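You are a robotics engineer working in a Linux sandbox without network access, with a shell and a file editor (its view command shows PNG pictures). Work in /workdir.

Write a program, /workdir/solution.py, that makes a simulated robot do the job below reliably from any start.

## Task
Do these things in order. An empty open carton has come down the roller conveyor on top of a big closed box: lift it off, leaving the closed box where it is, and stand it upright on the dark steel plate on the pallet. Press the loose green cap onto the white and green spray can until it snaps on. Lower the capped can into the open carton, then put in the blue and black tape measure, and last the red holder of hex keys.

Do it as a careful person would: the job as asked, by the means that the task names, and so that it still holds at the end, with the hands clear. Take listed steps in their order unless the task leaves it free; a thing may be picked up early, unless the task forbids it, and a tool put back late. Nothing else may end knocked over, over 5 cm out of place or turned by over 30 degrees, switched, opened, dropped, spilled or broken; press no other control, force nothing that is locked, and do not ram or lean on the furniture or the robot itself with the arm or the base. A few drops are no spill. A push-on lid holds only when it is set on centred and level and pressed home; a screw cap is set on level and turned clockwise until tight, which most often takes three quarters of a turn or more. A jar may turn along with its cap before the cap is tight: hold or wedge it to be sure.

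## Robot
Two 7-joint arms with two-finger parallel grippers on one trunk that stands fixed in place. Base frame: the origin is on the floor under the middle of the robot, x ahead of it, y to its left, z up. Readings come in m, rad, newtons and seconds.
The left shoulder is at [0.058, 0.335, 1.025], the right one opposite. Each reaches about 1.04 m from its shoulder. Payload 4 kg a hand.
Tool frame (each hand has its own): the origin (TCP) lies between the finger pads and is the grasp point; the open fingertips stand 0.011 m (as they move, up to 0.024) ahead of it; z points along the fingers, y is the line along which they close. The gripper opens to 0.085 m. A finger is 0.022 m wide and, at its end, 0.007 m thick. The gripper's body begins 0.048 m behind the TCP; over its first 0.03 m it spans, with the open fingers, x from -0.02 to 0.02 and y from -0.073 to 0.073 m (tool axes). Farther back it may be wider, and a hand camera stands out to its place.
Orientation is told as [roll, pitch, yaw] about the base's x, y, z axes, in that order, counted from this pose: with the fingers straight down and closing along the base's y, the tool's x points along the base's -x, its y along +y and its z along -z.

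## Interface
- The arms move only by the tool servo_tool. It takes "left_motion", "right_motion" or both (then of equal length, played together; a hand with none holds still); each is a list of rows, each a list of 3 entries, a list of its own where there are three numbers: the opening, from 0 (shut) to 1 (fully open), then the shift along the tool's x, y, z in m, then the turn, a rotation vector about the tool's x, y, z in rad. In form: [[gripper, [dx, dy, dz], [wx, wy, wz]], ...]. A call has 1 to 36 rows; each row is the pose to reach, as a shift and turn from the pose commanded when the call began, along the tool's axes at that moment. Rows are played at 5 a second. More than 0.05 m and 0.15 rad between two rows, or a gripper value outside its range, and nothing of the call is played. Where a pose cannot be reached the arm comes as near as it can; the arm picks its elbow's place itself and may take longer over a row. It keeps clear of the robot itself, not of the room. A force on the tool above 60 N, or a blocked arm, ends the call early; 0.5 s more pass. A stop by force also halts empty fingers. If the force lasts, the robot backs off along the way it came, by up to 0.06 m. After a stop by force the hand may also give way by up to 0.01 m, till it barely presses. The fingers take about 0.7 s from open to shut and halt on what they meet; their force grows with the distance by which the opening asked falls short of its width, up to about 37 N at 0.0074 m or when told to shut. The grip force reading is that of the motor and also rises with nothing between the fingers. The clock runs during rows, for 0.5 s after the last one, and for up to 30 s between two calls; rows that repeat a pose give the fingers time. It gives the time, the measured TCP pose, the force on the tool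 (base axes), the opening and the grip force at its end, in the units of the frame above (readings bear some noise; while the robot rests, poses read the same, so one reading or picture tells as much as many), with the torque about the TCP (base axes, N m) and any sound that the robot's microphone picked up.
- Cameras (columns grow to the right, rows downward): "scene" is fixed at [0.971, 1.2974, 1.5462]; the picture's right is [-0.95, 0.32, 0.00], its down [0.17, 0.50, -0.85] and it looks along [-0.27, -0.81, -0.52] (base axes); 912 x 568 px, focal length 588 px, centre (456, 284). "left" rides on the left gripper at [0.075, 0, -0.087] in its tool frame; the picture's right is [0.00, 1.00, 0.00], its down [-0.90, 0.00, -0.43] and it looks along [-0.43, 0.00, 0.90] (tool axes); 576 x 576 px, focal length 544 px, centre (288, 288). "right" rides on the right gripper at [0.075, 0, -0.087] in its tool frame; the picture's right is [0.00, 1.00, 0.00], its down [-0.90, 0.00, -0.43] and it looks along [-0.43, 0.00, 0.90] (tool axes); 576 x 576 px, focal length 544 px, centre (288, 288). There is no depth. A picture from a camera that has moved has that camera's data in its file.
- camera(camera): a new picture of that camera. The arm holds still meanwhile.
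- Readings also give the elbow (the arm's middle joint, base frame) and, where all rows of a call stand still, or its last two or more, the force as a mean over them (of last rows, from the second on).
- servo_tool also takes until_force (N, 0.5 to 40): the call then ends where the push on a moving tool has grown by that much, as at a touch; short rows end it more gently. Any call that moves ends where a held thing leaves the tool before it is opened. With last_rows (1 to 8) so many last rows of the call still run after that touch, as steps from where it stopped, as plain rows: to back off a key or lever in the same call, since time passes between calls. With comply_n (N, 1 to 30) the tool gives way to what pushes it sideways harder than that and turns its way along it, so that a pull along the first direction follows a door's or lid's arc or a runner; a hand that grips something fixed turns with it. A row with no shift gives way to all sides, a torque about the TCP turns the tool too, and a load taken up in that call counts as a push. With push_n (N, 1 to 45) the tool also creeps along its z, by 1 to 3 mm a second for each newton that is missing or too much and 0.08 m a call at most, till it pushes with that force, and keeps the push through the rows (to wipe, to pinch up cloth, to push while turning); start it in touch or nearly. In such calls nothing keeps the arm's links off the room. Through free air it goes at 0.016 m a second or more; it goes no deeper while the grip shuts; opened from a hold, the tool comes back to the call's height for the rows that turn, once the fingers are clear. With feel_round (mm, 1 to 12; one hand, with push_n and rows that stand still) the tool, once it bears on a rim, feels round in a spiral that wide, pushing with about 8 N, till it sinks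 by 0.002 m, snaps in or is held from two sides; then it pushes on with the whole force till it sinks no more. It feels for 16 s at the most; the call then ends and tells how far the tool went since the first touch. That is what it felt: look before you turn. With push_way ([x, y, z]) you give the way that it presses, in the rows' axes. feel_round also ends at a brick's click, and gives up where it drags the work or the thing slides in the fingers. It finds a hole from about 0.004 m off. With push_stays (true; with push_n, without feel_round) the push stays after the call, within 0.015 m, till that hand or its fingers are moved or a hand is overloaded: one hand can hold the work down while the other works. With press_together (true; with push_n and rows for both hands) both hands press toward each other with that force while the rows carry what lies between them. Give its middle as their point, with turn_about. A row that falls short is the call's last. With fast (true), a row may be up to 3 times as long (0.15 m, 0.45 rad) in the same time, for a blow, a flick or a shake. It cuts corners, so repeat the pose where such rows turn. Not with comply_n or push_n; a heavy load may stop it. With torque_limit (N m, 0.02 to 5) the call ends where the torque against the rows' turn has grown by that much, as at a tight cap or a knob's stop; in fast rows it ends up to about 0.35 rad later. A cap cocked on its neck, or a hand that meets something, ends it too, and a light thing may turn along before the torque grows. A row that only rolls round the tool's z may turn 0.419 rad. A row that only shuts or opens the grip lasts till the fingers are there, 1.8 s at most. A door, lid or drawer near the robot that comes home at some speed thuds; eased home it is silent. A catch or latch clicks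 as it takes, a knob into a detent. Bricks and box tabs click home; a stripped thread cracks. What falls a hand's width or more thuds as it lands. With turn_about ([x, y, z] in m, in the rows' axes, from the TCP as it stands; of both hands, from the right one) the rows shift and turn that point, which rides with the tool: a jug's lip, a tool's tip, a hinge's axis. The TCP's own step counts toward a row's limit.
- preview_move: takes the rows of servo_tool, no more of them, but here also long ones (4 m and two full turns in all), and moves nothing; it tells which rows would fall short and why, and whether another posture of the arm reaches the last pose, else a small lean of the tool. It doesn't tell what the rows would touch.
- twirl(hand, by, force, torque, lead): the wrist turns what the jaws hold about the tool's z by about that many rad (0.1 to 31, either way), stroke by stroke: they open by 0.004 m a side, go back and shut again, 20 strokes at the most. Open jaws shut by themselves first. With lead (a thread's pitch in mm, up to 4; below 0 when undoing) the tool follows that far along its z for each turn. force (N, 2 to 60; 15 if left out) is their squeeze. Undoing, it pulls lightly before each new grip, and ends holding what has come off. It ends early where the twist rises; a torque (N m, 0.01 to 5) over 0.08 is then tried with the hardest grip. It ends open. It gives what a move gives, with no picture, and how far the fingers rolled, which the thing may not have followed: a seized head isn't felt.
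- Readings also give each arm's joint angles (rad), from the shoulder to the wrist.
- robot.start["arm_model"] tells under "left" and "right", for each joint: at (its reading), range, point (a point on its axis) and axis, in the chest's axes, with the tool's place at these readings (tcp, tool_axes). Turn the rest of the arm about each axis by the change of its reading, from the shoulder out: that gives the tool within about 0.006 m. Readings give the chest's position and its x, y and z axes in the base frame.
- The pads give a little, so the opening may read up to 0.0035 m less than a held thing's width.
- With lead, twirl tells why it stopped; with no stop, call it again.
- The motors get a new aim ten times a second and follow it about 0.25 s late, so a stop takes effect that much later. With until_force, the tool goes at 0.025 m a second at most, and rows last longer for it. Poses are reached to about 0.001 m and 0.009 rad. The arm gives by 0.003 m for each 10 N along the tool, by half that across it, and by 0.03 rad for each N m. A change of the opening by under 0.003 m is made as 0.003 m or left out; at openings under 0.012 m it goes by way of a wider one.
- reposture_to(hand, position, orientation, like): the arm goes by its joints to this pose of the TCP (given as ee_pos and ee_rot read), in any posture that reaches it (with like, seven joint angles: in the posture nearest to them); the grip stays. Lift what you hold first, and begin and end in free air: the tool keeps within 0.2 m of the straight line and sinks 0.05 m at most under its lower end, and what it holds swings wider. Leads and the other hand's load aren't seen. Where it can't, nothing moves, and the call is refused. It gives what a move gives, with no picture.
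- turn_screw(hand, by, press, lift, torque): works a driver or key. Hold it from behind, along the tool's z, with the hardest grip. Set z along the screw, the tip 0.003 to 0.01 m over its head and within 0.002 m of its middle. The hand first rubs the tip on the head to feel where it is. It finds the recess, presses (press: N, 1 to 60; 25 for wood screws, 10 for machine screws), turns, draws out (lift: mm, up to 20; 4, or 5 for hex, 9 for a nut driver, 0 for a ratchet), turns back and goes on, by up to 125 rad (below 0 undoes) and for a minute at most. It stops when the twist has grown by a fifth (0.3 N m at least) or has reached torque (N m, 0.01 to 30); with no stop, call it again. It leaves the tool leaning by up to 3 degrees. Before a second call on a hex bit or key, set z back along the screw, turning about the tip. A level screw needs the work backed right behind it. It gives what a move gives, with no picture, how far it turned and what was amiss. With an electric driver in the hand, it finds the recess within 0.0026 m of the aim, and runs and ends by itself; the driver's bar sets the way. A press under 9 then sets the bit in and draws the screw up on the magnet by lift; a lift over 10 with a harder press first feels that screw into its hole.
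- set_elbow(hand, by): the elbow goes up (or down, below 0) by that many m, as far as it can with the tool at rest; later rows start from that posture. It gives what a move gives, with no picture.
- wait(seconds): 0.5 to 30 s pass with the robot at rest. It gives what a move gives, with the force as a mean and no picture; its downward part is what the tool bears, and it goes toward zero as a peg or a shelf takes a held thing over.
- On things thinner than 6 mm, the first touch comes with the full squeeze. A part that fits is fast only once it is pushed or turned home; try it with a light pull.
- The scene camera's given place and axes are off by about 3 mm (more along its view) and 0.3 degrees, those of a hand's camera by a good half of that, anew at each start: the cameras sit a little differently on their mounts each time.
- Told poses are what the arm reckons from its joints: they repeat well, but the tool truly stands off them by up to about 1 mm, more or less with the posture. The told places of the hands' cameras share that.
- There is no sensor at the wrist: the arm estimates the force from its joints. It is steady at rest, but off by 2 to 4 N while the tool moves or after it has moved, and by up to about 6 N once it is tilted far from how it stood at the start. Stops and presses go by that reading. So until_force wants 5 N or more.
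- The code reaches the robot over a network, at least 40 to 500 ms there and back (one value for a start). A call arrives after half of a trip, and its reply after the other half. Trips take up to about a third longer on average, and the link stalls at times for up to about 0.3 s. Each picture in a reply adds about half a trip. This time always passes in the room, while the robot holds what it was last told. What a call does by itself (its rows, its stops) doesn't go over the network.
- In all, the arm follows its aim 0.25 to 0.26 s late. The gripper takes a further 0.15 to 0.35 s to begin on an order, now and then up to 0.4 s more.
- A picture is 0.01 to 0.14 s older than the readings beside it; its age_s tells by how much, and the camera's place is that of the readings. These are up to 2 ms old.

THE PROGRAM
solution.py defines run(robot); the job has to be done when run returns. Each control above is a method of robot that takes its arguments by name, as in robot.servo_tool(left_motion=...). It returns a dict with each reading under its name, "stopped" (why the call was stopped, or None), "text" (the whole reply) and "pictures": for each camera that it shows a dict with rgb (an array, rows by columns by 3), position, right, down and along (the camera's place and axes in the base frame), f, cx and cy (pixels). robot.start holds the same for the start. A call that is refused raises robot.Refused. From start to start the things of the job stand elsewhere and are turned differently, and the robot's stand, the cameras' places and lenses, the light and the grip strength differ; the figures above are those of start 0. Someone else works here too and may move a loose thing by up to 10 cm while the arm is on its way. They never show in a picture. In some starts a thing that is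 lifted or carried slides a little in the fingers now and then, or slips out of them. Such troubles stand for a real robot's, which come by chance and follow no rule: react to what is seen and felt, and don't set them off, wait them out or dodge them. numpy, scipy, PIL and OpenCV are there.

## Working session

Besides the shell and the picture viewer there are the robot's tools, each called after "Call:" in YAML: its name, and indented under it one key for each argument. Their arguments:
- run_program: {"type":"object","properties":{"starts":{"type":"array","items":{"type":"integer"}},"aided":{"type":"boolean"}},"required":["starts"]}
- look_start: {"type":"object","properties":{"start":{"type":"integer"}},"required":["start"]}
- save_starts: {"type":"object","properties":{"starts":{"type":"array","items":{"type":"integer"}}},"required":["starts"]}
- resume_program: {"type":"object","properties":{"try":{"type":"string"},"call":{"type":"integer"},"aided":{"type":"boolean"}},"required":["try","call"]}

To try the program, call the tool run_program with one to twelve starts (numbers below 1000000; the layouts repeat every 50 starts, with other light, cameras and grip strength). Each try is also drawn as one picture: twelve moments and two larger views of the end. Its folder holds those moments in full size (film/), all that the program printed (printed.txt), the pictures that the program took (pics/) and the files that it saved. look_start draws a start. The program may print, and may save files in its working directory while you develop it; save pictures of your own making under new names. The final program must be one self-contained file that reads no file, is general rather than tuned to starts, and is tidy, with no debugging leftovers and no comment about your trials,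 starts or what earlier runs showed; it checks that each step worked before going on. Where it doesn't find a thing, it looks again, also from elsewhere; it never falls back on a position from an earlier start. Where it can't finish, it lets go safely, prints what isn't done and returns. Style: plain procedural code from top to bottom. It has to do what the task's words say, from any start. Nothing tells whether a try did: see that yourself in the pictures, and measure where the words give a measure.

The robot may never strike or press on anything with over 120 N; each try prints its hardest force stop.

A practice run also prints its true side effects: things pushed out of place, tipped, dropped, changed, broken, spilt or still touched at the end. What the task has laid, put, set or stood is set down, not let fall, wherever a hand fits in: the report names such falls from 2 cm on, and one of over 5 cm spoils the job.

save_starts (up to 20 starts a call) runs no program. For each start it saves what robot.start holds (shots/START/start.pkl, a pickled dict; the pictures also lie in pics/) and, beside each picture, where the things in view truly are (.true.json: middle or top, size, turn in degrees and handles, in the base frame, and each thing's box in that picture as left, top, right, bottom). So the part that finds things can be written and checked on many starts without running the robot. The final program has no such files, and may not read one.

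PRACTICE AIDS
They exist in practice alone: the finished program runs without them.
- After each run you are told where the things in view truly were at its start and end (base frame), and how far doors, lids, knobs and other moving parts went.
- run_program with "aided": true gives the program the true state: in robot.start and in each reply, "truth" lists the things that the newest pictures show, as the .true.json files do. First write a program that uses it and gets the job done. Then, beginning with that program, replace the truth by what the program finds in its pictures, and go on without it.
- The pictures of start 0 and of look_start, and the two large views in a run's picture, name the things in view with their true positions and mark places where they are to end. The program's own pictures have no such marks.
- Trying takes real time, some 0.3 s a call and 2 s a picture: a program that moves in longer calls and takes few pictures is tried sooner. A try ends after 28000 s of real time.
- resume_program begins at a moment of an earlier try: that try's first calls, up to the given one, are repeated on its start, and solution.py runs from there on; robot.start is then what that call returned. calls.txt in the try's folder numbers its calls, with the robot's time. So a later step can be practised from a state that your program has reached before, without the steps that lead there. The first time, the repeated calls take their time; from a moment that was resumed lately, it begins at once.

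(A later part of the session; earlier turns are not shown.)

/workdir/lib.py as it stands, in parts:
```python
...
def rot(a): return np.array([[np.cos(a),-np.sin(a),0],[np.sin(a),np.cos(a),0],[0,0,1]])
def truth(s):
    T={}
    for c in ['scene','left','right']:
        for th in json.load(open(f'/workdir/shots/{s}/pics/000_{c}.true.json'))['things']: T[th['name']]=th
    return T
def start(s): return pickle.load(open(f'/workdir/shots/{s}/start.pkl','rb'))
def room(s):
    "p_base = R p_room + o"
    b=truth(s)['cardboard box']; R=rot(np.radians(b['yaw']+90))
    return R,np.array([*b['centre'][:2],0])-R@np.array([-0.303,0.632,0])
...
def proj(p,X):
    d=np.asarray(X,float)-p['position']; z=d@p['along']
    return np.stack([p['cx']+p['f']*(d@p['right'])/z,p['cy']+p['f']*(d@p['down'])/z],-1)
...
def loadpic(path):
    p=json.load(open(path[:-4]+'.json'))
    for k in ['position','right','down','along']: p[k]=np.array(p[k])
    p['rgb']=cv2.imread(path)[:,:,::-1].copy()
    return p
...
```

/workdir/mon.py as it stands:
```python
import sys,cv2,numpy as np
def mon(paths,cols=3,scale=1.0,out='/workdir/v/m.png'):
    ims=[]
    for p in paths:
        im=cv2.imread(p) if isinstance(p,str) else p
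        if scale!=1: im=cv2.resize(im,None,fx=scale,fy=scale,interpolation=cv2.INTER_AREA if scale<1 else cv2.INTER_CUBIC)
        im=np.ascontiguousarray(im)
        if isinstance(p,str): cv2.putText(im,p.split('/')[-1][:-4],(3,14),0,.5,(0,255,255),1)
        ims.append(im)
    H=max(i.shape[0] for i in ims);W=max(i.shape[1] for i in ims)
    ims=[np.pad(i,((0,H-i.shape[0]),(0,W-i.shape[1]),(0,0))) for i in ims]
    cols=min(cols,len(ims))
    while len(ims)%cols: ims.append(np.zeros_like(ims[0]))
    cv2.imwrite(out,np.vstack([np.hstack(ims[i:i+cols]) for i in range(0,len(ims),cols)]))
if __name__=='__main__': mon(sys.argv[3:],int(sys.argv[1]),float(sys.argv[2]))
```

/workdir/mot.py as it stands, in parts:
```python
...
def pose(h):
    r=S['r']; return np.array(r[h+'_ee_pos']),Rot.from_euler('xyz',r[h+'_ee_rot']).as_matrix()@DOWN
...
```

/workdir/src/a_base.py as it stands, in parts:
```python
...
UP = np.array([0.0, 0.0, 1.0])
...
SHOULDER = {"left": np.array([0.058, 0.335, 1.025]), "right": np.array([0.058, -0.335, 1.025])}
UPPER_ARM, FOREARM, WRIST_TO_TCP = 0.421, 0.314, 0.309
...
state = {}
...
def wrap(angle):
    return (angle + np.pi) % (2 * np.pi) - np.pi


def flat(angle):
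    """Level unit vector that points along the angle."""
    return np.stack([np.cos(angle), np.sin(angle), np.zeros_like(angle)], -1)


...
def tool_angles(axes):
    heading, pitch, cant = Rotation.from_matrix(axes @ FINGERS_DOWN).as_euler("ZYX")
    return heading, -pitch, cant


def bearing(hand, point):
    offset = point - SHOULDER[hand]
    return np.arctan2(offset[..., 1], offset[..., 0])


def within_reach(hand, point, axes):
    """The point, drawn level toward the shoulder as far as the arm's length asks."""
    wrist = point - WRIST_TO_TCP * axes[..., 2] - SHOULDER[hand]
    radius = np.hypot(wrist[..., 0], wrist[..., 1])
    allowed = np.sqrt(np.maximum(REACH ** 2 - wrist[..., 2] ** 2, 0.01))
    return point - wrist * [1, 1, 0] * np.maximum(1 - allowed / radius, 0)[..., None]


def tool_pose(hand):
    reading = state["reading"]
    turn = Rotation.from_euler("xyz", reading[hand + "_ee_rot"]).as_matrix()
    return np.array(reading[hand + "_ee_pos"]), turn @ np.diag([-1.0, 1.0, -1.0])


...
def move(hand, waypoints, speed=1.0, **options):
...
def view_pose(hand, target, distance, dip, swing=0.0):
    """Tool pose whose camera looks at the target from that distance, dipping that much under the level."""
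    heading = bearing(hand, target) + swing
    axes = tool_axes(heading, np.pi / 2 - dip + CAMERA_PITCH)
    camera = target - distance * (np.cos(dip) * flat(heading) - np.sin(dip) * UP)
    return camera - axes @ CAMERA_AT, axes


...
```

View /workdir/v/m.png

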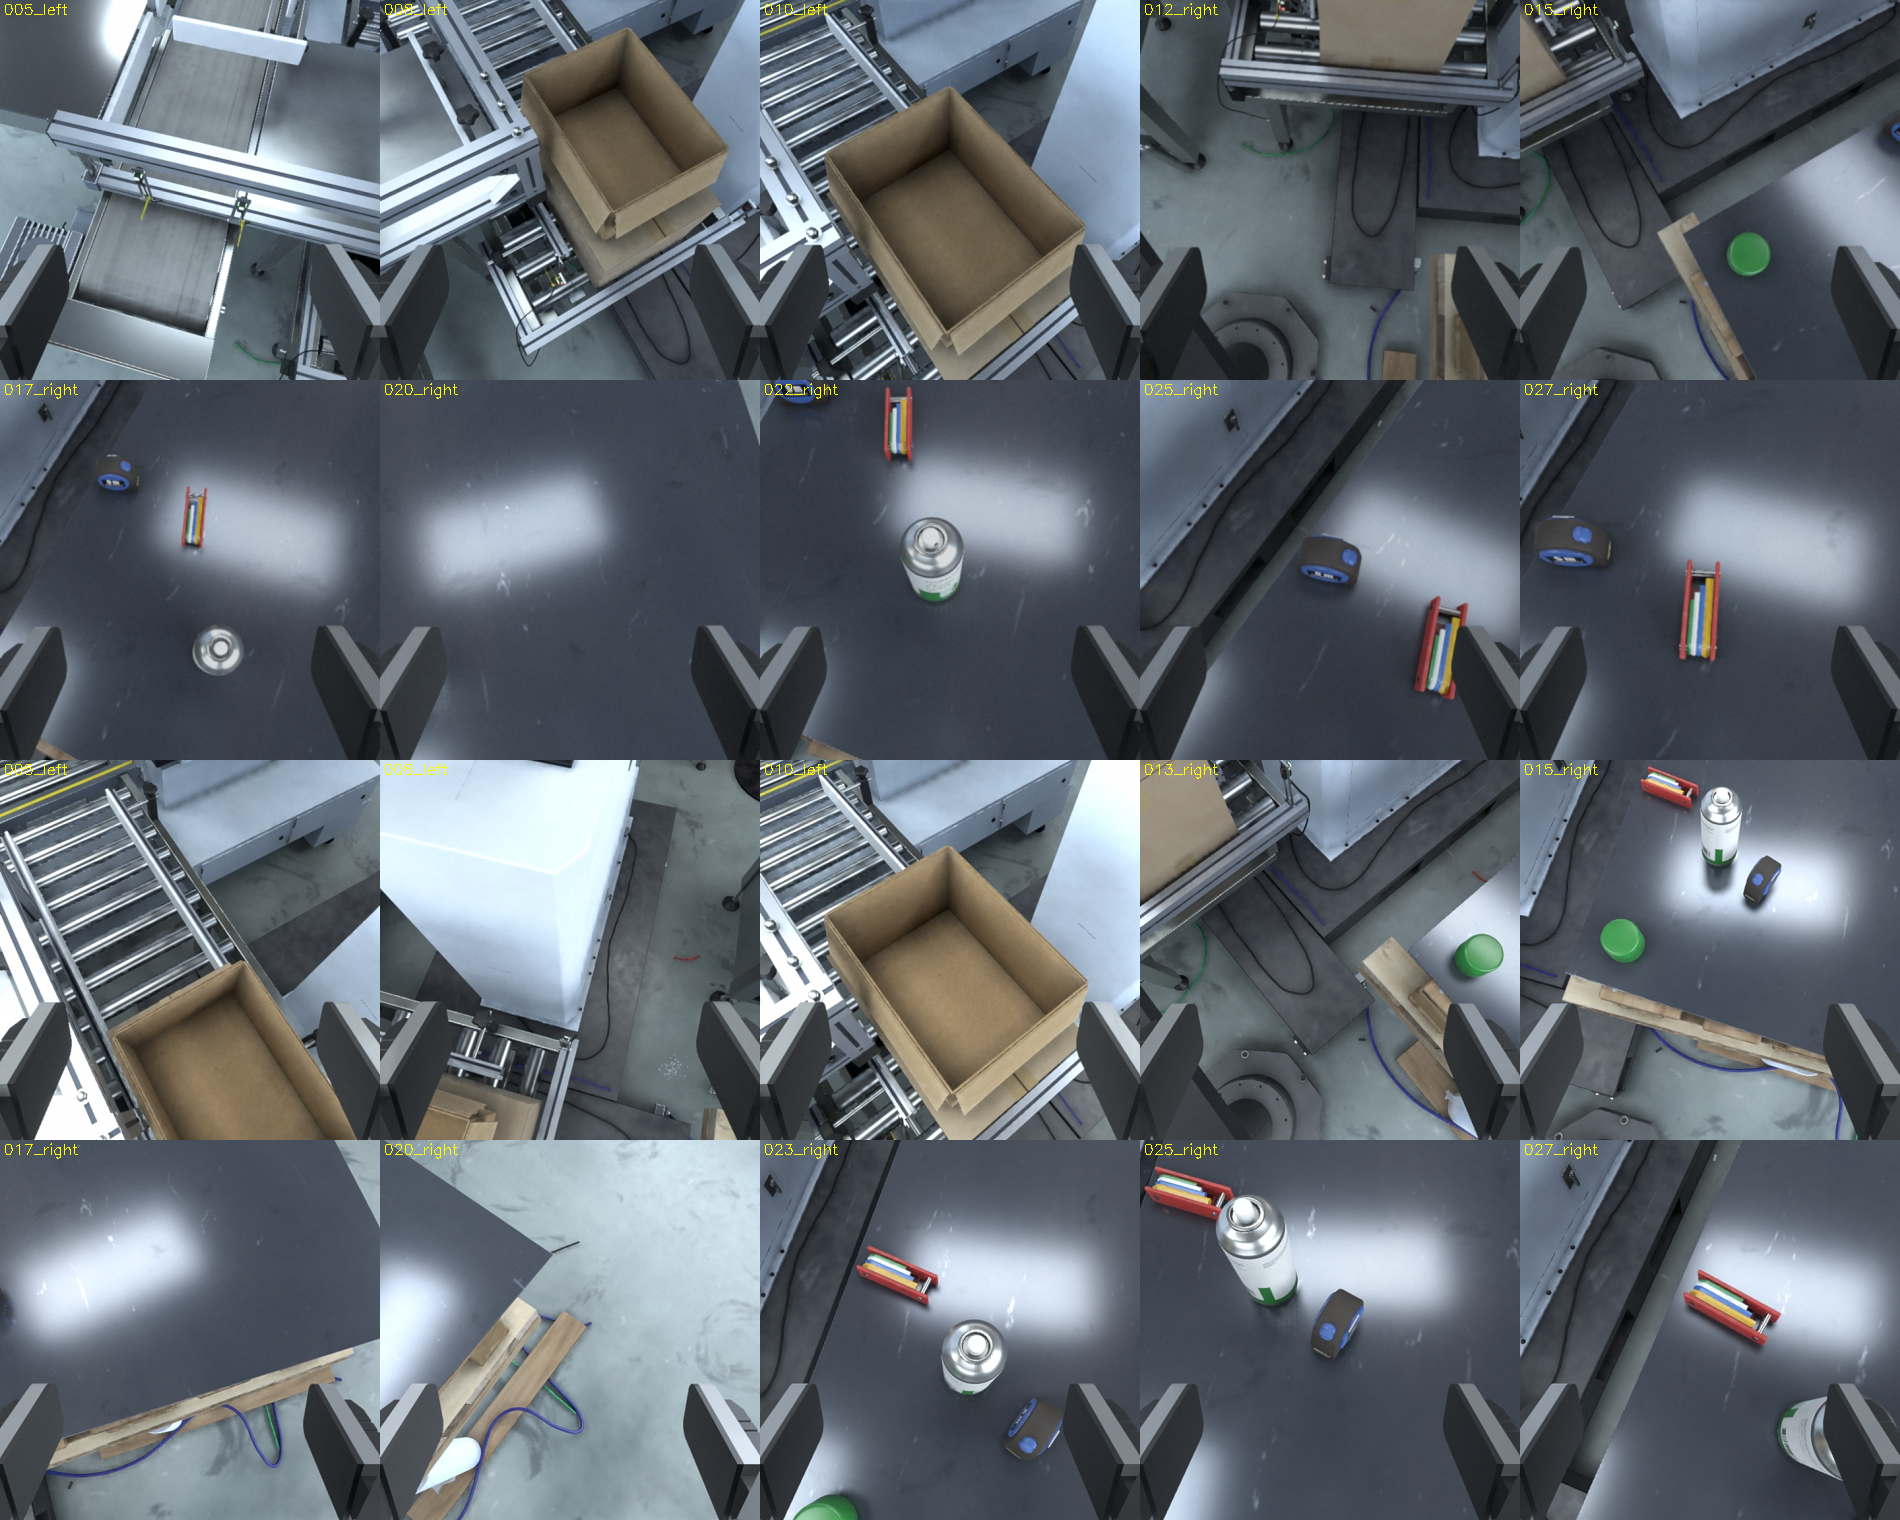

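```bash
cd /workdir
python3 -c "
from lib import *
from mon import mon
def crop(p,c,half,n=420):
    u,v=proj(p,c); s=half*p['f']/((np.array(c)-p['position'])@p['along'])
    M=np.array([[n/2/s,0,n/2-u*n/2/s],[0,n/2/s,n/2-v*n/2/s]])
    return cv2.warpAffine(p['rgb'][:,:,::-1],M,(n,n),flags=cv2.INTER_CUBIC)
ims=[]
for s in [16,48]:
    ims.append(crop(start(s)['pictures']['scene'],truth(s)['chain lube can']['centre'],.1))
ims.append(crop(loadpic('runs/011_start34/pics/025_right.png'),[.86,-.14,.83],.08))
ims.append(crop(loadpic('runs/007_start0/pics/061_right.png'),[.424,-.376,.87],.04))
for f in ['025','015']: ims.append(crop(loadpic(f'runs/011_start34/pics/{f}_right.png'),truth(34)['tape measure']['centre'],.055))
for f in ['025','027']: ims.append(crop(loadpic(f'runs/011_start2/pics/{f}_right.png'),truth(2)['tape measure']['centre'],.055))
ims.append(crop(loadpic('runs/006_start0/pics/013_right.png'),truth(0)['tape measure']['centre'],.055))
for s in [3,6]: ims.append(crop(start(s)['pictures']['scene'],truth(s)['tape measure']['centre'],.055))
ims.append(crop(loadpic('runs/006_start0/pics/017_right.png'),truth(0)['hex key set']['centre'],.065))
mon(ims,4)
"
```

```text
(no output)
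```

View /workdir/v/m.png

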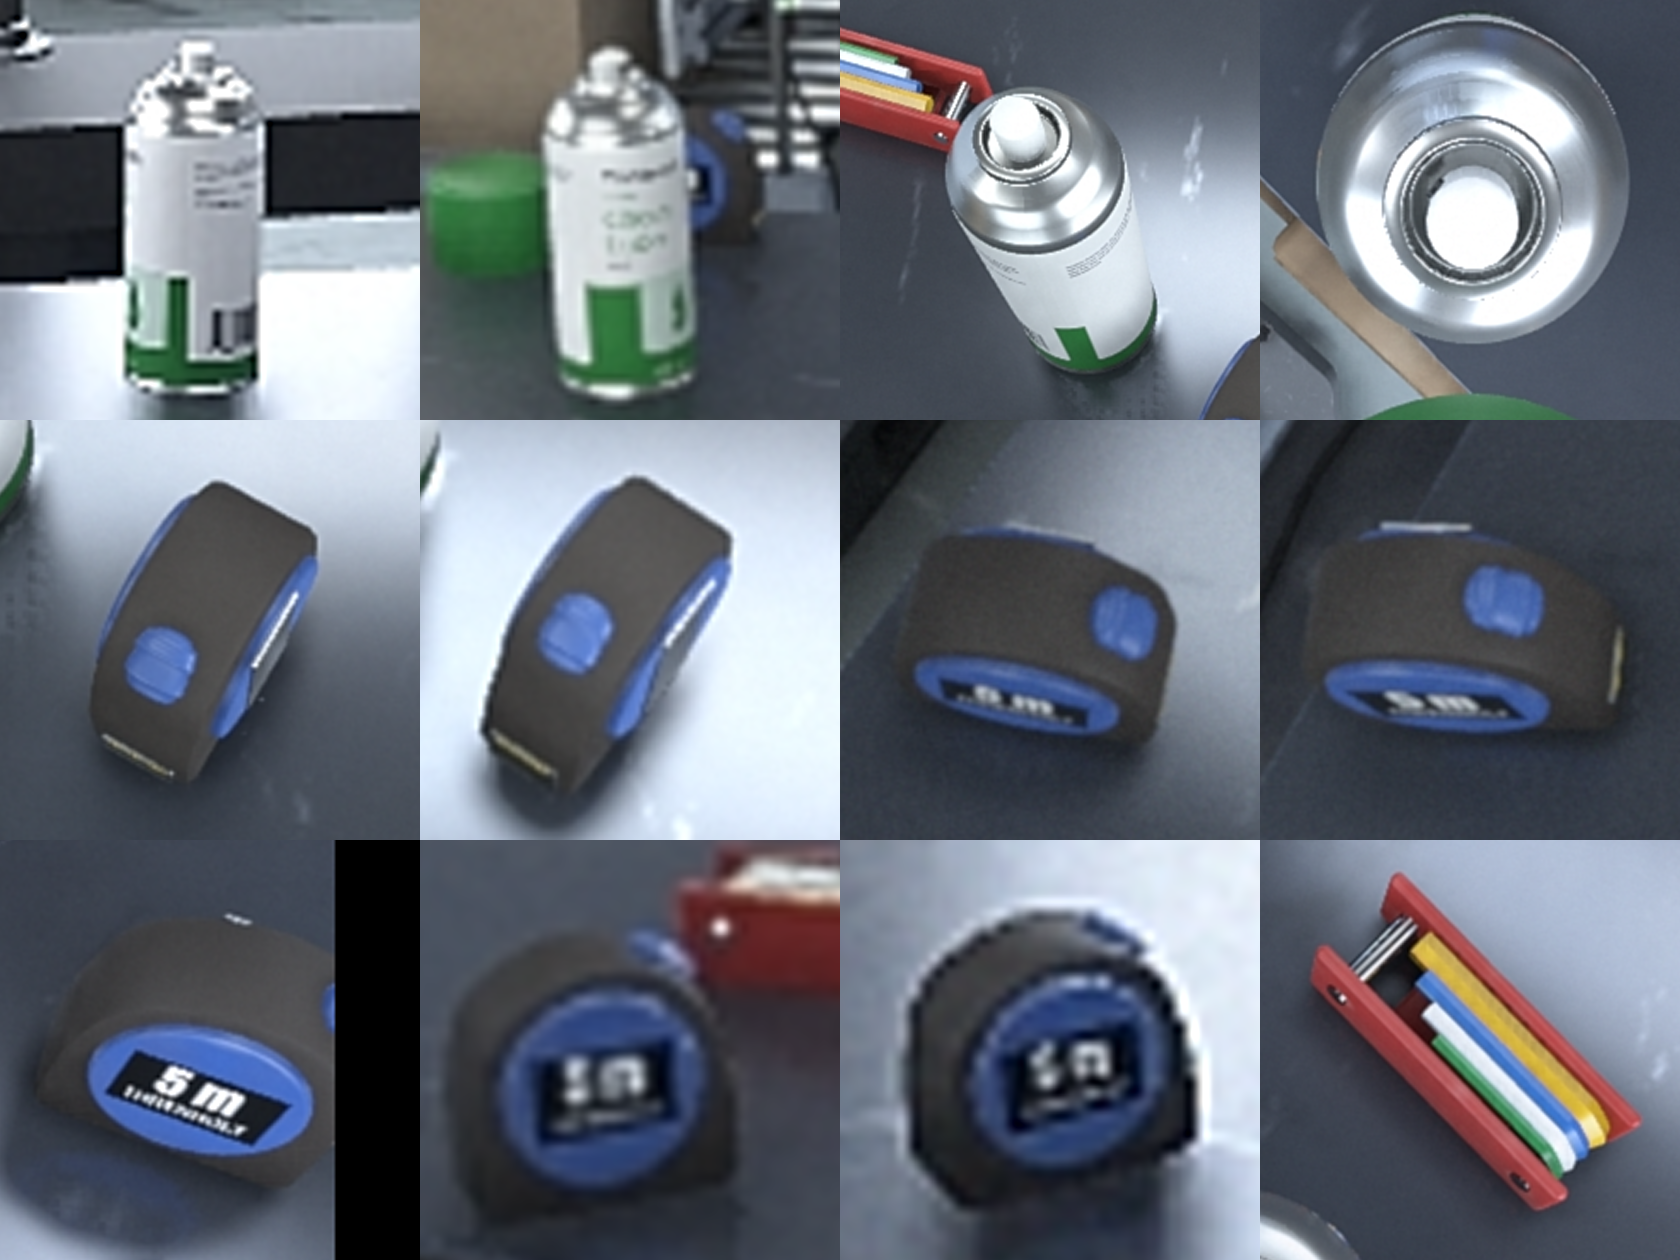

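```bash
cd /workdir; python3 -c "
from lib import *
import collections
D=collections.defaultdict(list)
for s in range(50):
    R,o=room(s); T=truth(s)
    for c in ('right','left'):
        p=start(s)['pictures'][c]; im=cv2.GaussianBlur(p['rgb'].astype(np.float32),(0,0),1.5)+6
        def at(n,X):
            u,v=proj(p,X)
            if (np.array(X)-p['position'])@p['along']>0 and 5<u<570 and 5<v<570 and not(v>350 and abs(u-288)>170):
                r,g,b=im[int(v),int(u)]; D[n].append((np.log(r/g),np.log(b/g),g)); return np.log(r/g),np.log(b/g)
        at('cap',R@[-.035,-.145,.774]+o)
        t=T['tape measure']; a=np.radians(t['yaw']); tb=at('tape',np.array(t['centre'])+[0,0,.03])
        h=T['hex key set']; a=np.radians(h['yaw']); at('hex',np.array(h['centre'])+rot(a)@[0,.015,.012])
        at('plate',R@[-.09,-.22,.728]+o); pl=at('plate',np.array(t['centre'])*[1,1,0]+R@[0.0,-.06,.728])
        if tb and pl: D['tape-plate'].append((tb[0]-pl[0],tb[1]-pl[1],0))
        at('wood',R@[-.15,-.12,.70]+o)
        at('carton',R@[-.306,.465,.97]+o)
        at('carton',R@[-.306,.40,.84]+o)
for n,v in D.items(): print(n,len(v)); print(np.percentile(v,[0,10,50,90,100],axis=0).T)
"
python3 -c "
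from lib import *
from mon import mon
mon([start(s)['pictures']['right']['rgb'][:,:,::-1] for s in range(0,50,2)][:24],8,.4)"
```

```text
cap 61
[[ -0.7448  -0.6915  -0.5894  -0.3359  -0.2578]
 [ -0.5896  -0.5471  -0.4377  -0.2444  -0.1779]
 [123.5627 136.7033 153.8236 178.87   206.0409]]
hex 26
[[ -0.0356   0.2343   0.5257   0.763    0.91  ]
 [ -0.215   -0.1501  -0.0152   0.0375   0.0577]
 [ 71.7009  82.1691  95.4241 116.273  175.5214]]
plate 86
[[ -0.1744  -0.1246  -0.0752  -0.041    0.2851]
 [  0.0245   0.0785   0.1167   0.1589   0.2003]
 [ 51.3005  74.1397  99.4071 174.4717 234.9264]]
wood 92
[[ -0.04     0.0128   0.0593   0.1137   0.1716]
 [ -0.2786  -0.2216  -0.1275  -0.0725  -0.0353]
 [ 71.0917  92.4052 135.0706 169.6143 207.9561]]
tape 33
[[ -0.0542  -0.0141   0.0234   0.0548   0.0645]
 [ -0.0555  -0.0425  -0.0081   0.0215   0.0688]
 [ 66.1487  73.4325  84.1596  94.2936 104.8154]]
tape-plate 24
[[-0.2206  0.0691  0.0883  0.1012  0.1076]
 [-0.1351 -0.131  -0.1085 -0.0863 -0.0169]
 [ 0.      0.      0.      0.      0.    ]]
carton 6
[[ -0.0462  -0.0249   0.0582   0.1175   0.1203]
 [ -0.1803  -0.1734  -0.1223   0.0236   0.1067]
 [116.5463 116.6726 137.3192 159.6425 170.5348]]
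```

View /workdir/v/m.png

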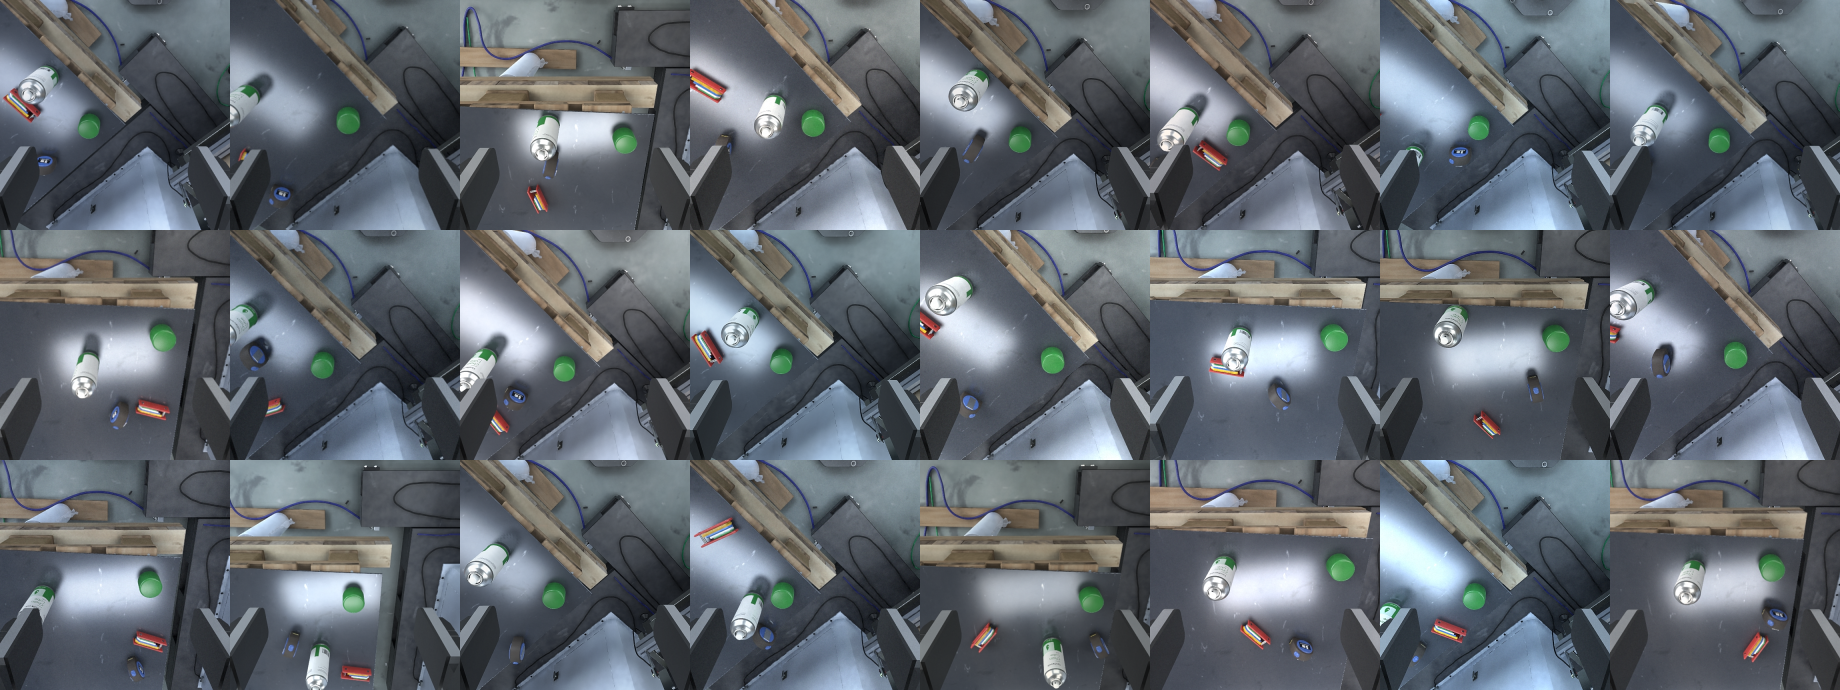

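```bash
cd /workdir; python3 -c "
from lib import *
import pickle,glob
def ch(px): 
    m=np.median(px.reshape(-1,3).astype(float),0)+6; return np.array([np.log(m[0]/m[1]),np.log(m[2]/m[1]),m[1]])
out=[]
for s in range(50):
    R,o=room(s); p=start(s)['pictures']['right']; im=p['rgb']
    f=ch(np.concatenate([im[440:520,40:60].reshape(-1,3),im[440:520,516:536].reshape(-1,3)]))
    pts=[proj(p,R@[x,y,.728]+o) for x in np.arange(-.09,.1,.02) for y in np.arange(-.5,-.08,.02)]
    px=np.array([im[int(v),int(u)] for u,v in pts if 0<u<576 and 0<v<360]); pl=ch(px)
    out.append([*f,*pl,*(pl-f)[:2]])
out=np.array(out); print(out.mean(0),out.std(0))
for f in glob.glob('runs/011*/log.pkl'):
    for tag,p,t in pickle.load(open(f,'rb'))[3:]:
        im=p['rgb']; print(tag[:6],ch(np.concatenate([im[440:520,40:60].reshape(-1,3),im[440:520,516:536].reshape(-1,3)])),ch(im[:360]))
"
cat >> src/a_base.py <<'E'


def arm_shape(hand, point, axes):
    """Wrist, elbow, the upper arm's lean from upright, the elbow's bend and the wrist's bend, with the elbow up."""
    wrist = point - WRIST_TO_TCP * axes[..., 2]
    offset = wrist - SHOULDER[hand]
    span = np.clip(np.linalg.norm(offset, axis=-1), 0.15, UPPER_ARM + FOREARM - 1e-4)
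    rise = np.arctan2(offset[..., 2], np.hypot(offset[..., 0], offset[..., 1]))
    lean = np.pi / 2 - rise - np.arccos((UPPER_ARM ** 2 + span ** 2 - FOREARM ** 2) / (2 * UPPER_ARM * span))
    elbow = SHOULDER[hand] + UPPER_ARM * (np.sin(lean)[..., None] * flat(bearing(hand, wrist)) + np.cos(lean)[..., None] * UP)
    elbow_bend = np.arccos((span ** 2 - UPPER_ARM ** 2 - FOREARM ** 2) / (2 * UPPER_ARM * FOREARM))
    wrist_bend = np.arccos(np.clip(np.sum((wrist - elbow) * axes[..., 2], -1) / FOREARM, -1, 1))
    return wrist, elbow, lean, elbow_bend, wrist_bend


def swing_to(hand, point, axes):
    """Goes by the joints to a pose in free air and takes up the elbow-up posture there."""
    wrist, _, lean, elbow_bend, wrist_bend = arm_shape(hand, point, axes)
    side = 1 if hand == "right" else -1
    azimuth = bearing(hand, wrist)
    like = [side * azimuth, lean, 0, elbow_bend, 0, wrist_bend, side * wrap(tool_angles(axes)[0] - azimuth)]
    turn = Rotation.from_matrix(axes @ np.diag([-1.0, 1.0, -1.0])).as_euler("xyz")
    state["reading"] = state["robot"].reposture_to(hand=hand, position=point.tolist(), orientation=turn.tolist(),
                                                   like=[float(angle) for angle in like])


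def overlook_pose(hand, target, distance):
    """The view of the target from above that leaves the wrist at its easiest distance from the shoulder."""
    poses = [view_pose(hand, target, distance, dip) for dip in np.radians(np.arange(55, 116, 2))]
    radii = [(point - WRIST_TO_TCP * axes[:, 2] - SHOULDER[hand]) @ flat(bearing(hand, target)) for point, axes in poses]
    point, axes = poses[np.argmin(np.abs(np.array(radii) - 0.44))]
    return within_reach(hand, point, axes), axes
E
cat > exp4.py <<'E'
import pickle,time
def run(robot):
    state.update(robot=robot,reading=robot.start,opening={'left':1,'right':1})
    log=[]
    def shot(h,tag):
        r=robot.camera(camera=h); log.append((tag,r['pictures'][h],r['truth']))
    def sw(h,pose):
        try: swing_to(h,*pose)
        except robot.Refused as e:
            print('refused',e); move(h,[pose])
        open('j.txt','a').write(str((h,state['reading']['time'],state['reading'][h+'_joint angles'],np.round(tool_pose(h)[0]-pose[0],3),pose[0].round(2),state['reading']['stopped']))+'\n')
    T={t['name']:t for t in robot.start['truth']}
    c=np.array(T['open cardboard box']['centre'])+.09*UP
    rng=np.random.default_rng(int(abs(T['chain lube can']['centre'][0])*1000))
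    sw('left',view_pose('left',c+rng.uniform(-.05,.05,3)*[1,1,0],.55,np.radians(65))); shot('left','carton')
    for az in (45,12,-21,-54):
        sw('right',overlook_pose('right',SHOULDER['right']*[1,1,0]+.63*flat(np.radians(az))+.728*UP,.64)); shot('right','survey')
    for n in ('chain lube can','tape measure','hex key set'):
        c=np.array(T[n]['centre'])
        sw('right',overlook_pose('right',c+rng.uniform(-.04,.04,3)*[1,1,0],.42)); shot('right','hover '+n)
    pickle.dump(log,open('log.pkl','wb'))
E
cat src/a_base.py exp4.py > solution.py
```

```text
[ -0.0573   0.0696  54.79    -0.1169   0.0495 148.02    -0.0596  -0.0201] [ 0.0352  0.0292  5.023   0.0497  0.0419 25.5605  0.0439  0.0312]
survey [-0.0513  0.0488 60.    ] [ -0.0914   0.0192 103.    ]
survey [-0.0465  0.0588 66.    ] [-0.0852  0.1064 98.    ]
survey [-0.071   0.0533 73.    ] [-0.091   0.1226 92.    ]
survey [-0.0732  0.0572 85.    ] [ -0.0898   0.0396 198.    ]
hover  [-0.077   0.0715 54.    ] [-0.0774  0.1011 94.    ]
hover  [-0.077   0.0715 54.    ] [-0.0706  0.1076 88.    ]
hover  [-0.0583  0.0728 53.    ] [-0.0741  0.0879 98.    ]
survey [-0.078   0.0723 40.    ] [-0.1092  0.045  87.    ]
survey [-0.091   0.0426 46.    ] [-0.0904  0.0715 81.    ]
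survey [-0.069   0.0852 45.    ] [-0.08    0.1319 78.    ]
survey [-0.0715  0.0667 58.    ] [-0.104   0.1382 81.    ]
hover  [-0.0706  0.087  44.    ] [-0.0966  0.1236 76.    ]
hover  [-0.0741  0.069  42.    ] [-0.0811  0.1221 77.    ]
hover  [-0.0741  0.091  42.    ] [-0.0928  0.1192 79.    ]
```

Call:
run_program:
  starts: [1,4,8,12,16,27,38,40,44,48]
  aided: true

```text
start 1: the program ran to its end; ended at 34 s after 16 calls; force stops 0; side effects: none; picture: runs/012_start1/film.png
truly, at the start (base frame, m): open cardboard box middle [0.922, 0.407, 0.93], turned -135.0 degrees; steel plate top [0.63, -0.983, 0.728], turned -135.0 degrees; chain lube can middle [0.453, -0.566, 0.809], turned 7.0 degrees; tape measure middle [0.764, -0.466, 0.761], turned 107.0 degrees; hex key set middle [0.652, -0.571, 0.742], turned 106.0 degrees; cardboard box middle [0.926, 0.407, 0.695], turned -135.0 degrees
truly, at the end (base frame, m): open cardboard box middle [0.922, 0.407, 0.93], turned -135.0 degrees; steel plate top [0.63, -0.983, 0.728], turned -135.0 degrees; chain lube can middle [0.453, -0.566, 0.809], turned 7.0 degrees; tape measure middle [0.764, -0.466, 0.761], turned 107.0 degrees; hex key set middle [0.652, -0.571, 0.742], turned 106.0 degrees; cardboard box middle [0.926, 0.407, 0.695], turned -135.0 degrees; lid middle [0.573, -0.332, 0.751], turned -135.0 degrees

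start 4: the program ran to its end; ended at 36 s after 16 calls; force stops 0; side effects: none; picture: runs/012_start4/film.png
truly, at the start (base frame, m): open cardboard box middle [0.364, 0.84, 0.93], turned -90.0 degrees; steel plate top [1.14, -0.35, 0.728], turned -90.0 degrees; chain lube can middle [0.598, -0.154, 0.809], turned -11.0 degrees; tape measure middle [0.724, -0.151, 0.761], turned -15.0 degrees; hex key set middle [0.884, -0.205, 0.742], turned -164.0 degrees; cardboard box middle [0.367, 0.842, 0.695], turned -90.0 degrees
truly, at the end (base frame, m): open cardboard box middle [0.364, 0.84, 0.93], turned -90.0 degrees; steel plate top [1.14, -0.35, 0.728], turned -90.0 degrees; chain lube can middle [0.598, -0.154, 0.809], turned -11.0 degrees; tape measure middle [0.724, -0.151, 0.761], turned -15.0 degrees; hex key set middle [0.884, -0.205, 0.742], turned -164.0 degrees; cardboard box middle [0.367, 0.842, 0.695], turned -90.0 degrees; lid middle [0.64, 0.07, 0.751], turned -90.0 degrees

start 8: the program ran to its end; ended at 35 s after 16 calls; force stops 0; side effects: none; picture: runs/012_start8/film.png
truly, at the start (base frame, m): open cardboard box middle [0.922, 0.478, 0.93], turned -135.0 degrees; chain lube can middle [0.401, -0.374, 0.809], turned -83.0 degrees; tape measure middle [0.602, -0.402, 0.761], turned -35.0 degrees; hex key set middle [0.446, -0.617, 0.742], turned 85.0 degrees; cardboard box middle [0.926, 0.477, 0.695], turned -135.0 degrees
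truly, at the end (base frame, m): open cardboard box middle [0.922, 0.478, 0.93], turned -135.0 degrees; chain lube can middle [0.401, -0.374, 0.809], turned -83.0 degrees; tape measure middle [0.602, -0.402, 0.761], turned -35.0 degrees; hex key set middle [0.446, -0.617, 0.742], turned 85.0 degrees; cardboard box middle [0.926, 0.477, 0.695], turned -135.0 degrees

start 12: the program ran to its end; ended at 33 s after 16 calls; force stops 0; side effects: none; picture: runs/012_start12/film.png
truly, at the start (base frame, m): open cardboard box middle [0.887, 0.443, 0.93], turned -135.0 degrees; steel plate top [0.594, -0.947, 0.728], turned -135.0 degrees; chain lube can middle [0.651, -0.524, 0.809], turned 103.0 degrees; tape measure middle [0.637, -0.361, 0.761], turned -90.0 degrees; hex key set middle [0.499, -0.658, 0.742], turned 106.0 degrees; cardboard box middle [0.89, 0.442, 0.695], turned -135.0 degrees
truly, at the end (base frame, m): open cardboard box middle [0.887, 0.443, 0.93], turned -135.0 degrees; steel plate top [0.594, -0.947, 0.728], turned -135.0 degrees; chain lube can middle [0.651, -0.524, 0.809], turned 103.0 degrees; tape measure middle [0.637, -0.361, 0.761], turned -90.0 degrees; hex key set middle [0.499, -0.658, 0.742], turned 106.0 degrees; cardboard box middle [0.89, 0.442, 0.695], turned -135.0 degrees

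start 16: the program ran to its end; ended at 33 s after 16 calls; force stops 0; side effects: none; picture: runs/012_start16/film.png
truly, at the start (base frame, m): open cardboard box middle [0.264, 0.94, 0.93], turned -90.0 degrees; steel plate top [1.04, -0.25, 0.728], turned -90.0 degrees; chain lube can middle [0.626, -0.04, 0.809], turned -1.0 degrees; tape measure middle [0.812, 0.053, 0.761], turned -30.0 degrees; hex key set middle [0.802, 0.162, 0.742], turned 72.0 degrees; cardboard box middle [0.267, 0.942, 0.695], turned -90.0 degrees
truly, at the end (base frame, m): open cardboard box middle [0.264, 0.94, 0.93], turned -90.0 degrees; steel plate top [1.04, -0.25, 0.728], turned -90.0 degrees; chain lube can middle [0.626, -0.04, 0.809], turned -1.0 degrees; tape measure middle [0.812, 0.053, 0.761], turned -30.0 degrees; hex key set middle [0.802, 0.162, 0.742], turned 72.0 degrees; cardboard box middle [0.267, 0.942, 0.695], turned -90.0 degrees; lid middle [0.54, 0.17, 0.751], turned -90.0 degrees

start 27: the program ran to its end; ended at 29 s after 16 calls; force stops 0; side effects: none; picture: runs/012_start27/film.png
truly, at the start (base frame, m): open cardboard box middle [0.922, 0.478, 0.93], turned -135.0 degrees; steel plate top [0.63, -0.912, 0.728], turned -135.0 degrees; chain lube can middle [0.51, -0.375, 0.809], turned -48.0 degrees; tape measure middle [0.501, -0.487, 0.761], turned 41.0 degrees; hex key set middle [0.62, -0.42, 0.742], turned 142.0 degrees; cardboard box middle [0.926, 0.477, 0.695], turned -135.0 degrees
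truly, at the end (base frame, m): open cardboard box middle [0.922, 0.478, 0.93], turned -135.0 degrees; steel plate top [0.63, -0.912, 0.728], turned -135.0 degrees; chain lube can middle [0.51, -0.375, 0.809], turned -48.0 degrees; tape measure middle [0.501, -0.487, 0.761], turned 41.0 degrees; hex key set middle [0.62, -0.42, 0.742], turned 142.0 degrees; cardboard box middle [0.926, 0.477, 0.695], turned -135.0 degrees; lid middle [0.573, -0.262, 0.751], turned -135.0 degrees

start 38: the program ran to its end; ended at 34 s after 16 calls; force stops 0; side effects: none; picture: runs/012_start38/film.png
truly, at the start (base frame, m): open cardboard box middle [0.922, 0.478, 0.93], turned -135.0 degrees; steel plate top [0.63, -0.912, 0.728], turned -135.0 degrees; chain lube can middle [0.607, -0.356, 0.809], turned 64.0 degrees; tape measure middle [0.719, -0.326, 0.761], turned 48.0 degrees; hex key set middle [0.389, -0.426, 0.742], turned -67.0 degrees; cardboard box middle [0.926, 0.477, 0.695], turned -135.0 degrees
truly, at the end (base frame, m): open cardboard box middle [0.922, 0.478, 0.93], turned -135.0 degrees; steel plate top [0.63, -0.912, 0.728], turned -135.0 degrees; chain lube can middle [0.607, -0.356, 0.809], turned 64.0 degrees; tape measure middle [0.719, -0.326, 0.761], turned 48.0 degrees; hex key set middle [0.389, -0.426, 0.742], turned -67.0 degrees; cardboard box middle [0.926, 0.477, 0.695], turned -135.0 degrees; lid middle [0.573, -0.262, 0.751], turned -135.0 degrees

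start 40: the program ran to its end; ended at 34 s after 16 calls; force stops 0; side effects: none; picture: runs/012_start40/film.png
truly, at the start (base frame, m): open cardboard box middle [0.364, 0.99, 0.93], turned -90.0 degrees; steel plate top [1.14, -0.2, 0.728], turned -90.0 degrees; chain lube can middle [0.835, 0.113, 0.809], turned -69.0 degrees; tape measure middle [0.815, 0.264, 0.761], turned -149.0 degrees; hex key set middle [0.791, -0.113, 0.742], turned -38.0 degrees; cardboard box middle [0.367, 0.992, 0.695], turned -90.0 degrees
truly, at the end (base frame, m): open cardboard box middle [0.364, 0.99, 0.93], turned -90.0 degrees; steel plate top [1.14, -0.2, 0.728], turned -90.0 degrees; chain lube can middle [0.835, 0.113, 0.809], turned -69.0 degrees; tape measure middle [0.815, 0.264, 0.761], turned -149.0 degrees; hex key set middle [0.791, -0.113, 0.742], turned -38.0 degrees; cardboard box middle [0.367, 0.992, 0.695], turned -90.0 degrees

start 44: the program ran to its end; ended at 27 s after 19 calls; force stops 0; side effects: none; picture: runs/012_start44/film.png
truly, at the start (base frame, m): open cardboard box middle [0.922, 0.478, 0.93], turned -135.0 degrees; chain lube can middle [0.639, -0.525, 0.809], turned -118.0 degrees; tape measure middle [0.793, -0.47, 0.761], turned 129.0 degrees; hex key set middle [0.706, -0.348, 0.742], turned 64.0 degrees; cardboard box middle [0.926, 0.477, 0.695], turned -135.0 degrees
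truly, at the end (base frame, m): open cardboard box middle [0.922, 0.478, 0.93], turned -135.0 degrees; chain lube can middle [0.639, -0.525, 0.809], turned -118.0 degrees; tape measure middle [0.793, -0.47, 0.761], turned 129.0 degrees; hex key set middle [0.706, -0.348, 0.742], turned 64.0 degrees; cardboard box middle [0.926, 0.477, 0.695], turned -135.0 degrees; lid middle [0.573, -0.262, 0.751], turned -135.0 degrees
refused it found no way there; nothing moved
short left None [-0.2947557  -0.37880621 -0.17293813] [0.428, 0.424, -0.232, 0.728, 0.009, 2.049, 2.122]
refused it found no way there; nothing moved
short right None [-0.01938413 -0.04878413 -0.00380843] [1.267, 0.443, 1.279, 0.949, -0.813, 1.724, 0.778]
refused it found no way there; nothing moved
short right stopped in row 5 (left hand): the arm was blocked (hand on the other arm); the commanded pose is now the measured one [-0.11850981  0.1685465   0.00029157] [1.169, 0.461, 1.37, 0.944, -0.782, 1.705, 0.639]

start 48: the program ran to its end; ended at 35 s after 16 calls; force stops 0; side effects: none; picture: runs/012_start48/film.png
truly, at the start (base frame, m): open cardboard box middle [0.922, 0.478, 0.93], turned -135.0 degrees; steel plate top [0.63, -0.912, 0.728], turned -135.0 degrees; chain lube can middle [0.552, -0.443, 0.809], turned 11.0 degrees; tape measure middle [0.67, -0.297, 0.761], turned -49.0 degrees; hex key set middle [0.395, -0.526, 0.742], turned 130.0 degrees; cardboard box middle [0.926, 0.477, 0.695], turned -135.0 degrees
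truly, at the end (base frame, m): open cardboard box middle [0.922, 0.478, 0.93], turned -135.0 degrees; steel plate top [0.63, -0.912, 0.728], turned -135.0 degrees; chain lube can middle [0.552, -0.443, 0.809], turned 11.0 degrees; tape measure middle [0.67, -0.297, 0.761], turned -49.0 degrees; hex key set middle [0.395, -0.526, 0.742], turned 130.0 degrees; cardboard box middle [0.926, 0.477, 0.695], turned -135.0 degrees
```

```bash
cd /workdir; cat runs/012_start{1,40}/j.txt; cat runs/012*/printed.txt
```

```text
('left', 7.5, [-0.079, 0.293, 0.033, 0.684, -0.03, 1.288, 0.021], array([ 0.,  0., -0.]), array([0.68, 0.38, 1.41]), None)
('right', 16.8, [0.785, 0.38, 0.016, 0.805, -0.012, 1.496, 0.012], array([ 0.   ,  0.   , -0.001]), array([0.48, 0.08, 1.26]), None)
('right', 19.7, [0.202, 0.386, 0.014, 0.798, -0.014, 1.497, 0.016], array([-0.   , -0.001,  0.   ]), array([ 0.64, -0.21,  1.26]), None)
('right', 22.8, [-0.365, 0.4, 0.033, 0.773, -0.024, 1.511, 0.026], array([-0., -0., -0.]), array([ 0.61, -0.55,  1.26]), None)
('right', 25.8, [-0.939, 0.408, 0.044, 0.759, -0.037, 1.517, 0.026], array([ 0., -0.,  0.]), array([ 0.41, -0.81,  1.26]), None)
('right', 28.6, [-0.585, 0.286, -0.012, 1.325, 0.002, 1.244, 0.009], array([-0.   ,  0.001,  0.   ]), array([ 0.5 , -0.61,  1.12]), None)
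('right', 32.0, [-0.244, 0.37, -0.031, 1.555, 0.016, 0.583, 0.0], array([-0., -0.,  0.]), array([ 0.68, -0.47,  1.06]), None)
('right', 33.8, [-0.358, 0.37, 0.003, 1.532, -0.024, 0.712, 0.033], array([-0.,  0.,  0.]), array([ 0.63, -0.54,  1.05]), None)
('left', 8.3, [-1.141, 0.091, -0.026, 0.949, -0.009, 1.225, 0.014], array([-0.,  0., -0.]), array([0.3 , 0.82, 1.41]), None)
('right', 16.1, [0.789, 0.379, 0.026, 0.806, -0.021, 1.494, 0.017], array([-0., -0., -0.]), array([0.48, 0.08, 1.26]), None)
('right', 18.7, [0.199, 0.387, 0.01, 0.791, -0.014, 1.503, 0.019], array([-0., -0.,  0.]), array([ 0.64, -0.21,  1.26]), None)
('right', 21.4, [-0.36, 0.396, 0.049, 0.778, -0.035, 1.508, 0.03], array([-0.   , -0.001, -0.   ]), array([ 0.61, -0.55,  1.26]), None)
('right', 24.2, [-0.942, 0.407, 0.024, 0.764, -0.014, 1.511, 0.014], array([-0., -0., -0.]), array([ 0.41, -0.81,  1.26]), None)
('right', 29.5, [0.52, 0.417, -0.012, 1.702, 0.065, 0.077, -0.058], array([-0.,  0.,  0.]), array([0.66, 0.02, 1.06]), None)
('right', 31.4, [0.653, 0.684, 0.005, 1.581, 0.052, -0.178, -0.052], array([-0.   ,  0.   , -0.001]), array([0.68, 0.14, 1.  ]), None)
('right', 33.9, [0.197, 0.414, -0.054, 1.71, 0.044, 0.241, -0.026], array([-0.   , -0.001,  0.   ]), array([ 0.69, -0.17,  1.02]), None)
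refused it found no way there; nothing moved
short left None [-0.2947557  -0.37880621 -0.17293813] [0.428, 0.424, -0.232, 0.728, 0.009, 2.049, 2.122]
refused it found no way there; nothing moved
short right None [-0.01938413 -0.04878413 -0.00380843] [1.267, 0.443, 1.279, 0.949, -0.813, 1.724, 0.778]
refused it found no way there; nothing moved
short right stopped in row 5 (left hand): the arm was blocked (hand on the other arm); the commanded pose is now the measured one [-0.11850981  0.1685465   0.00029157] [1.169, 0.461, 1.37, 0.944, -0.782, 1.705, 0.639]
```

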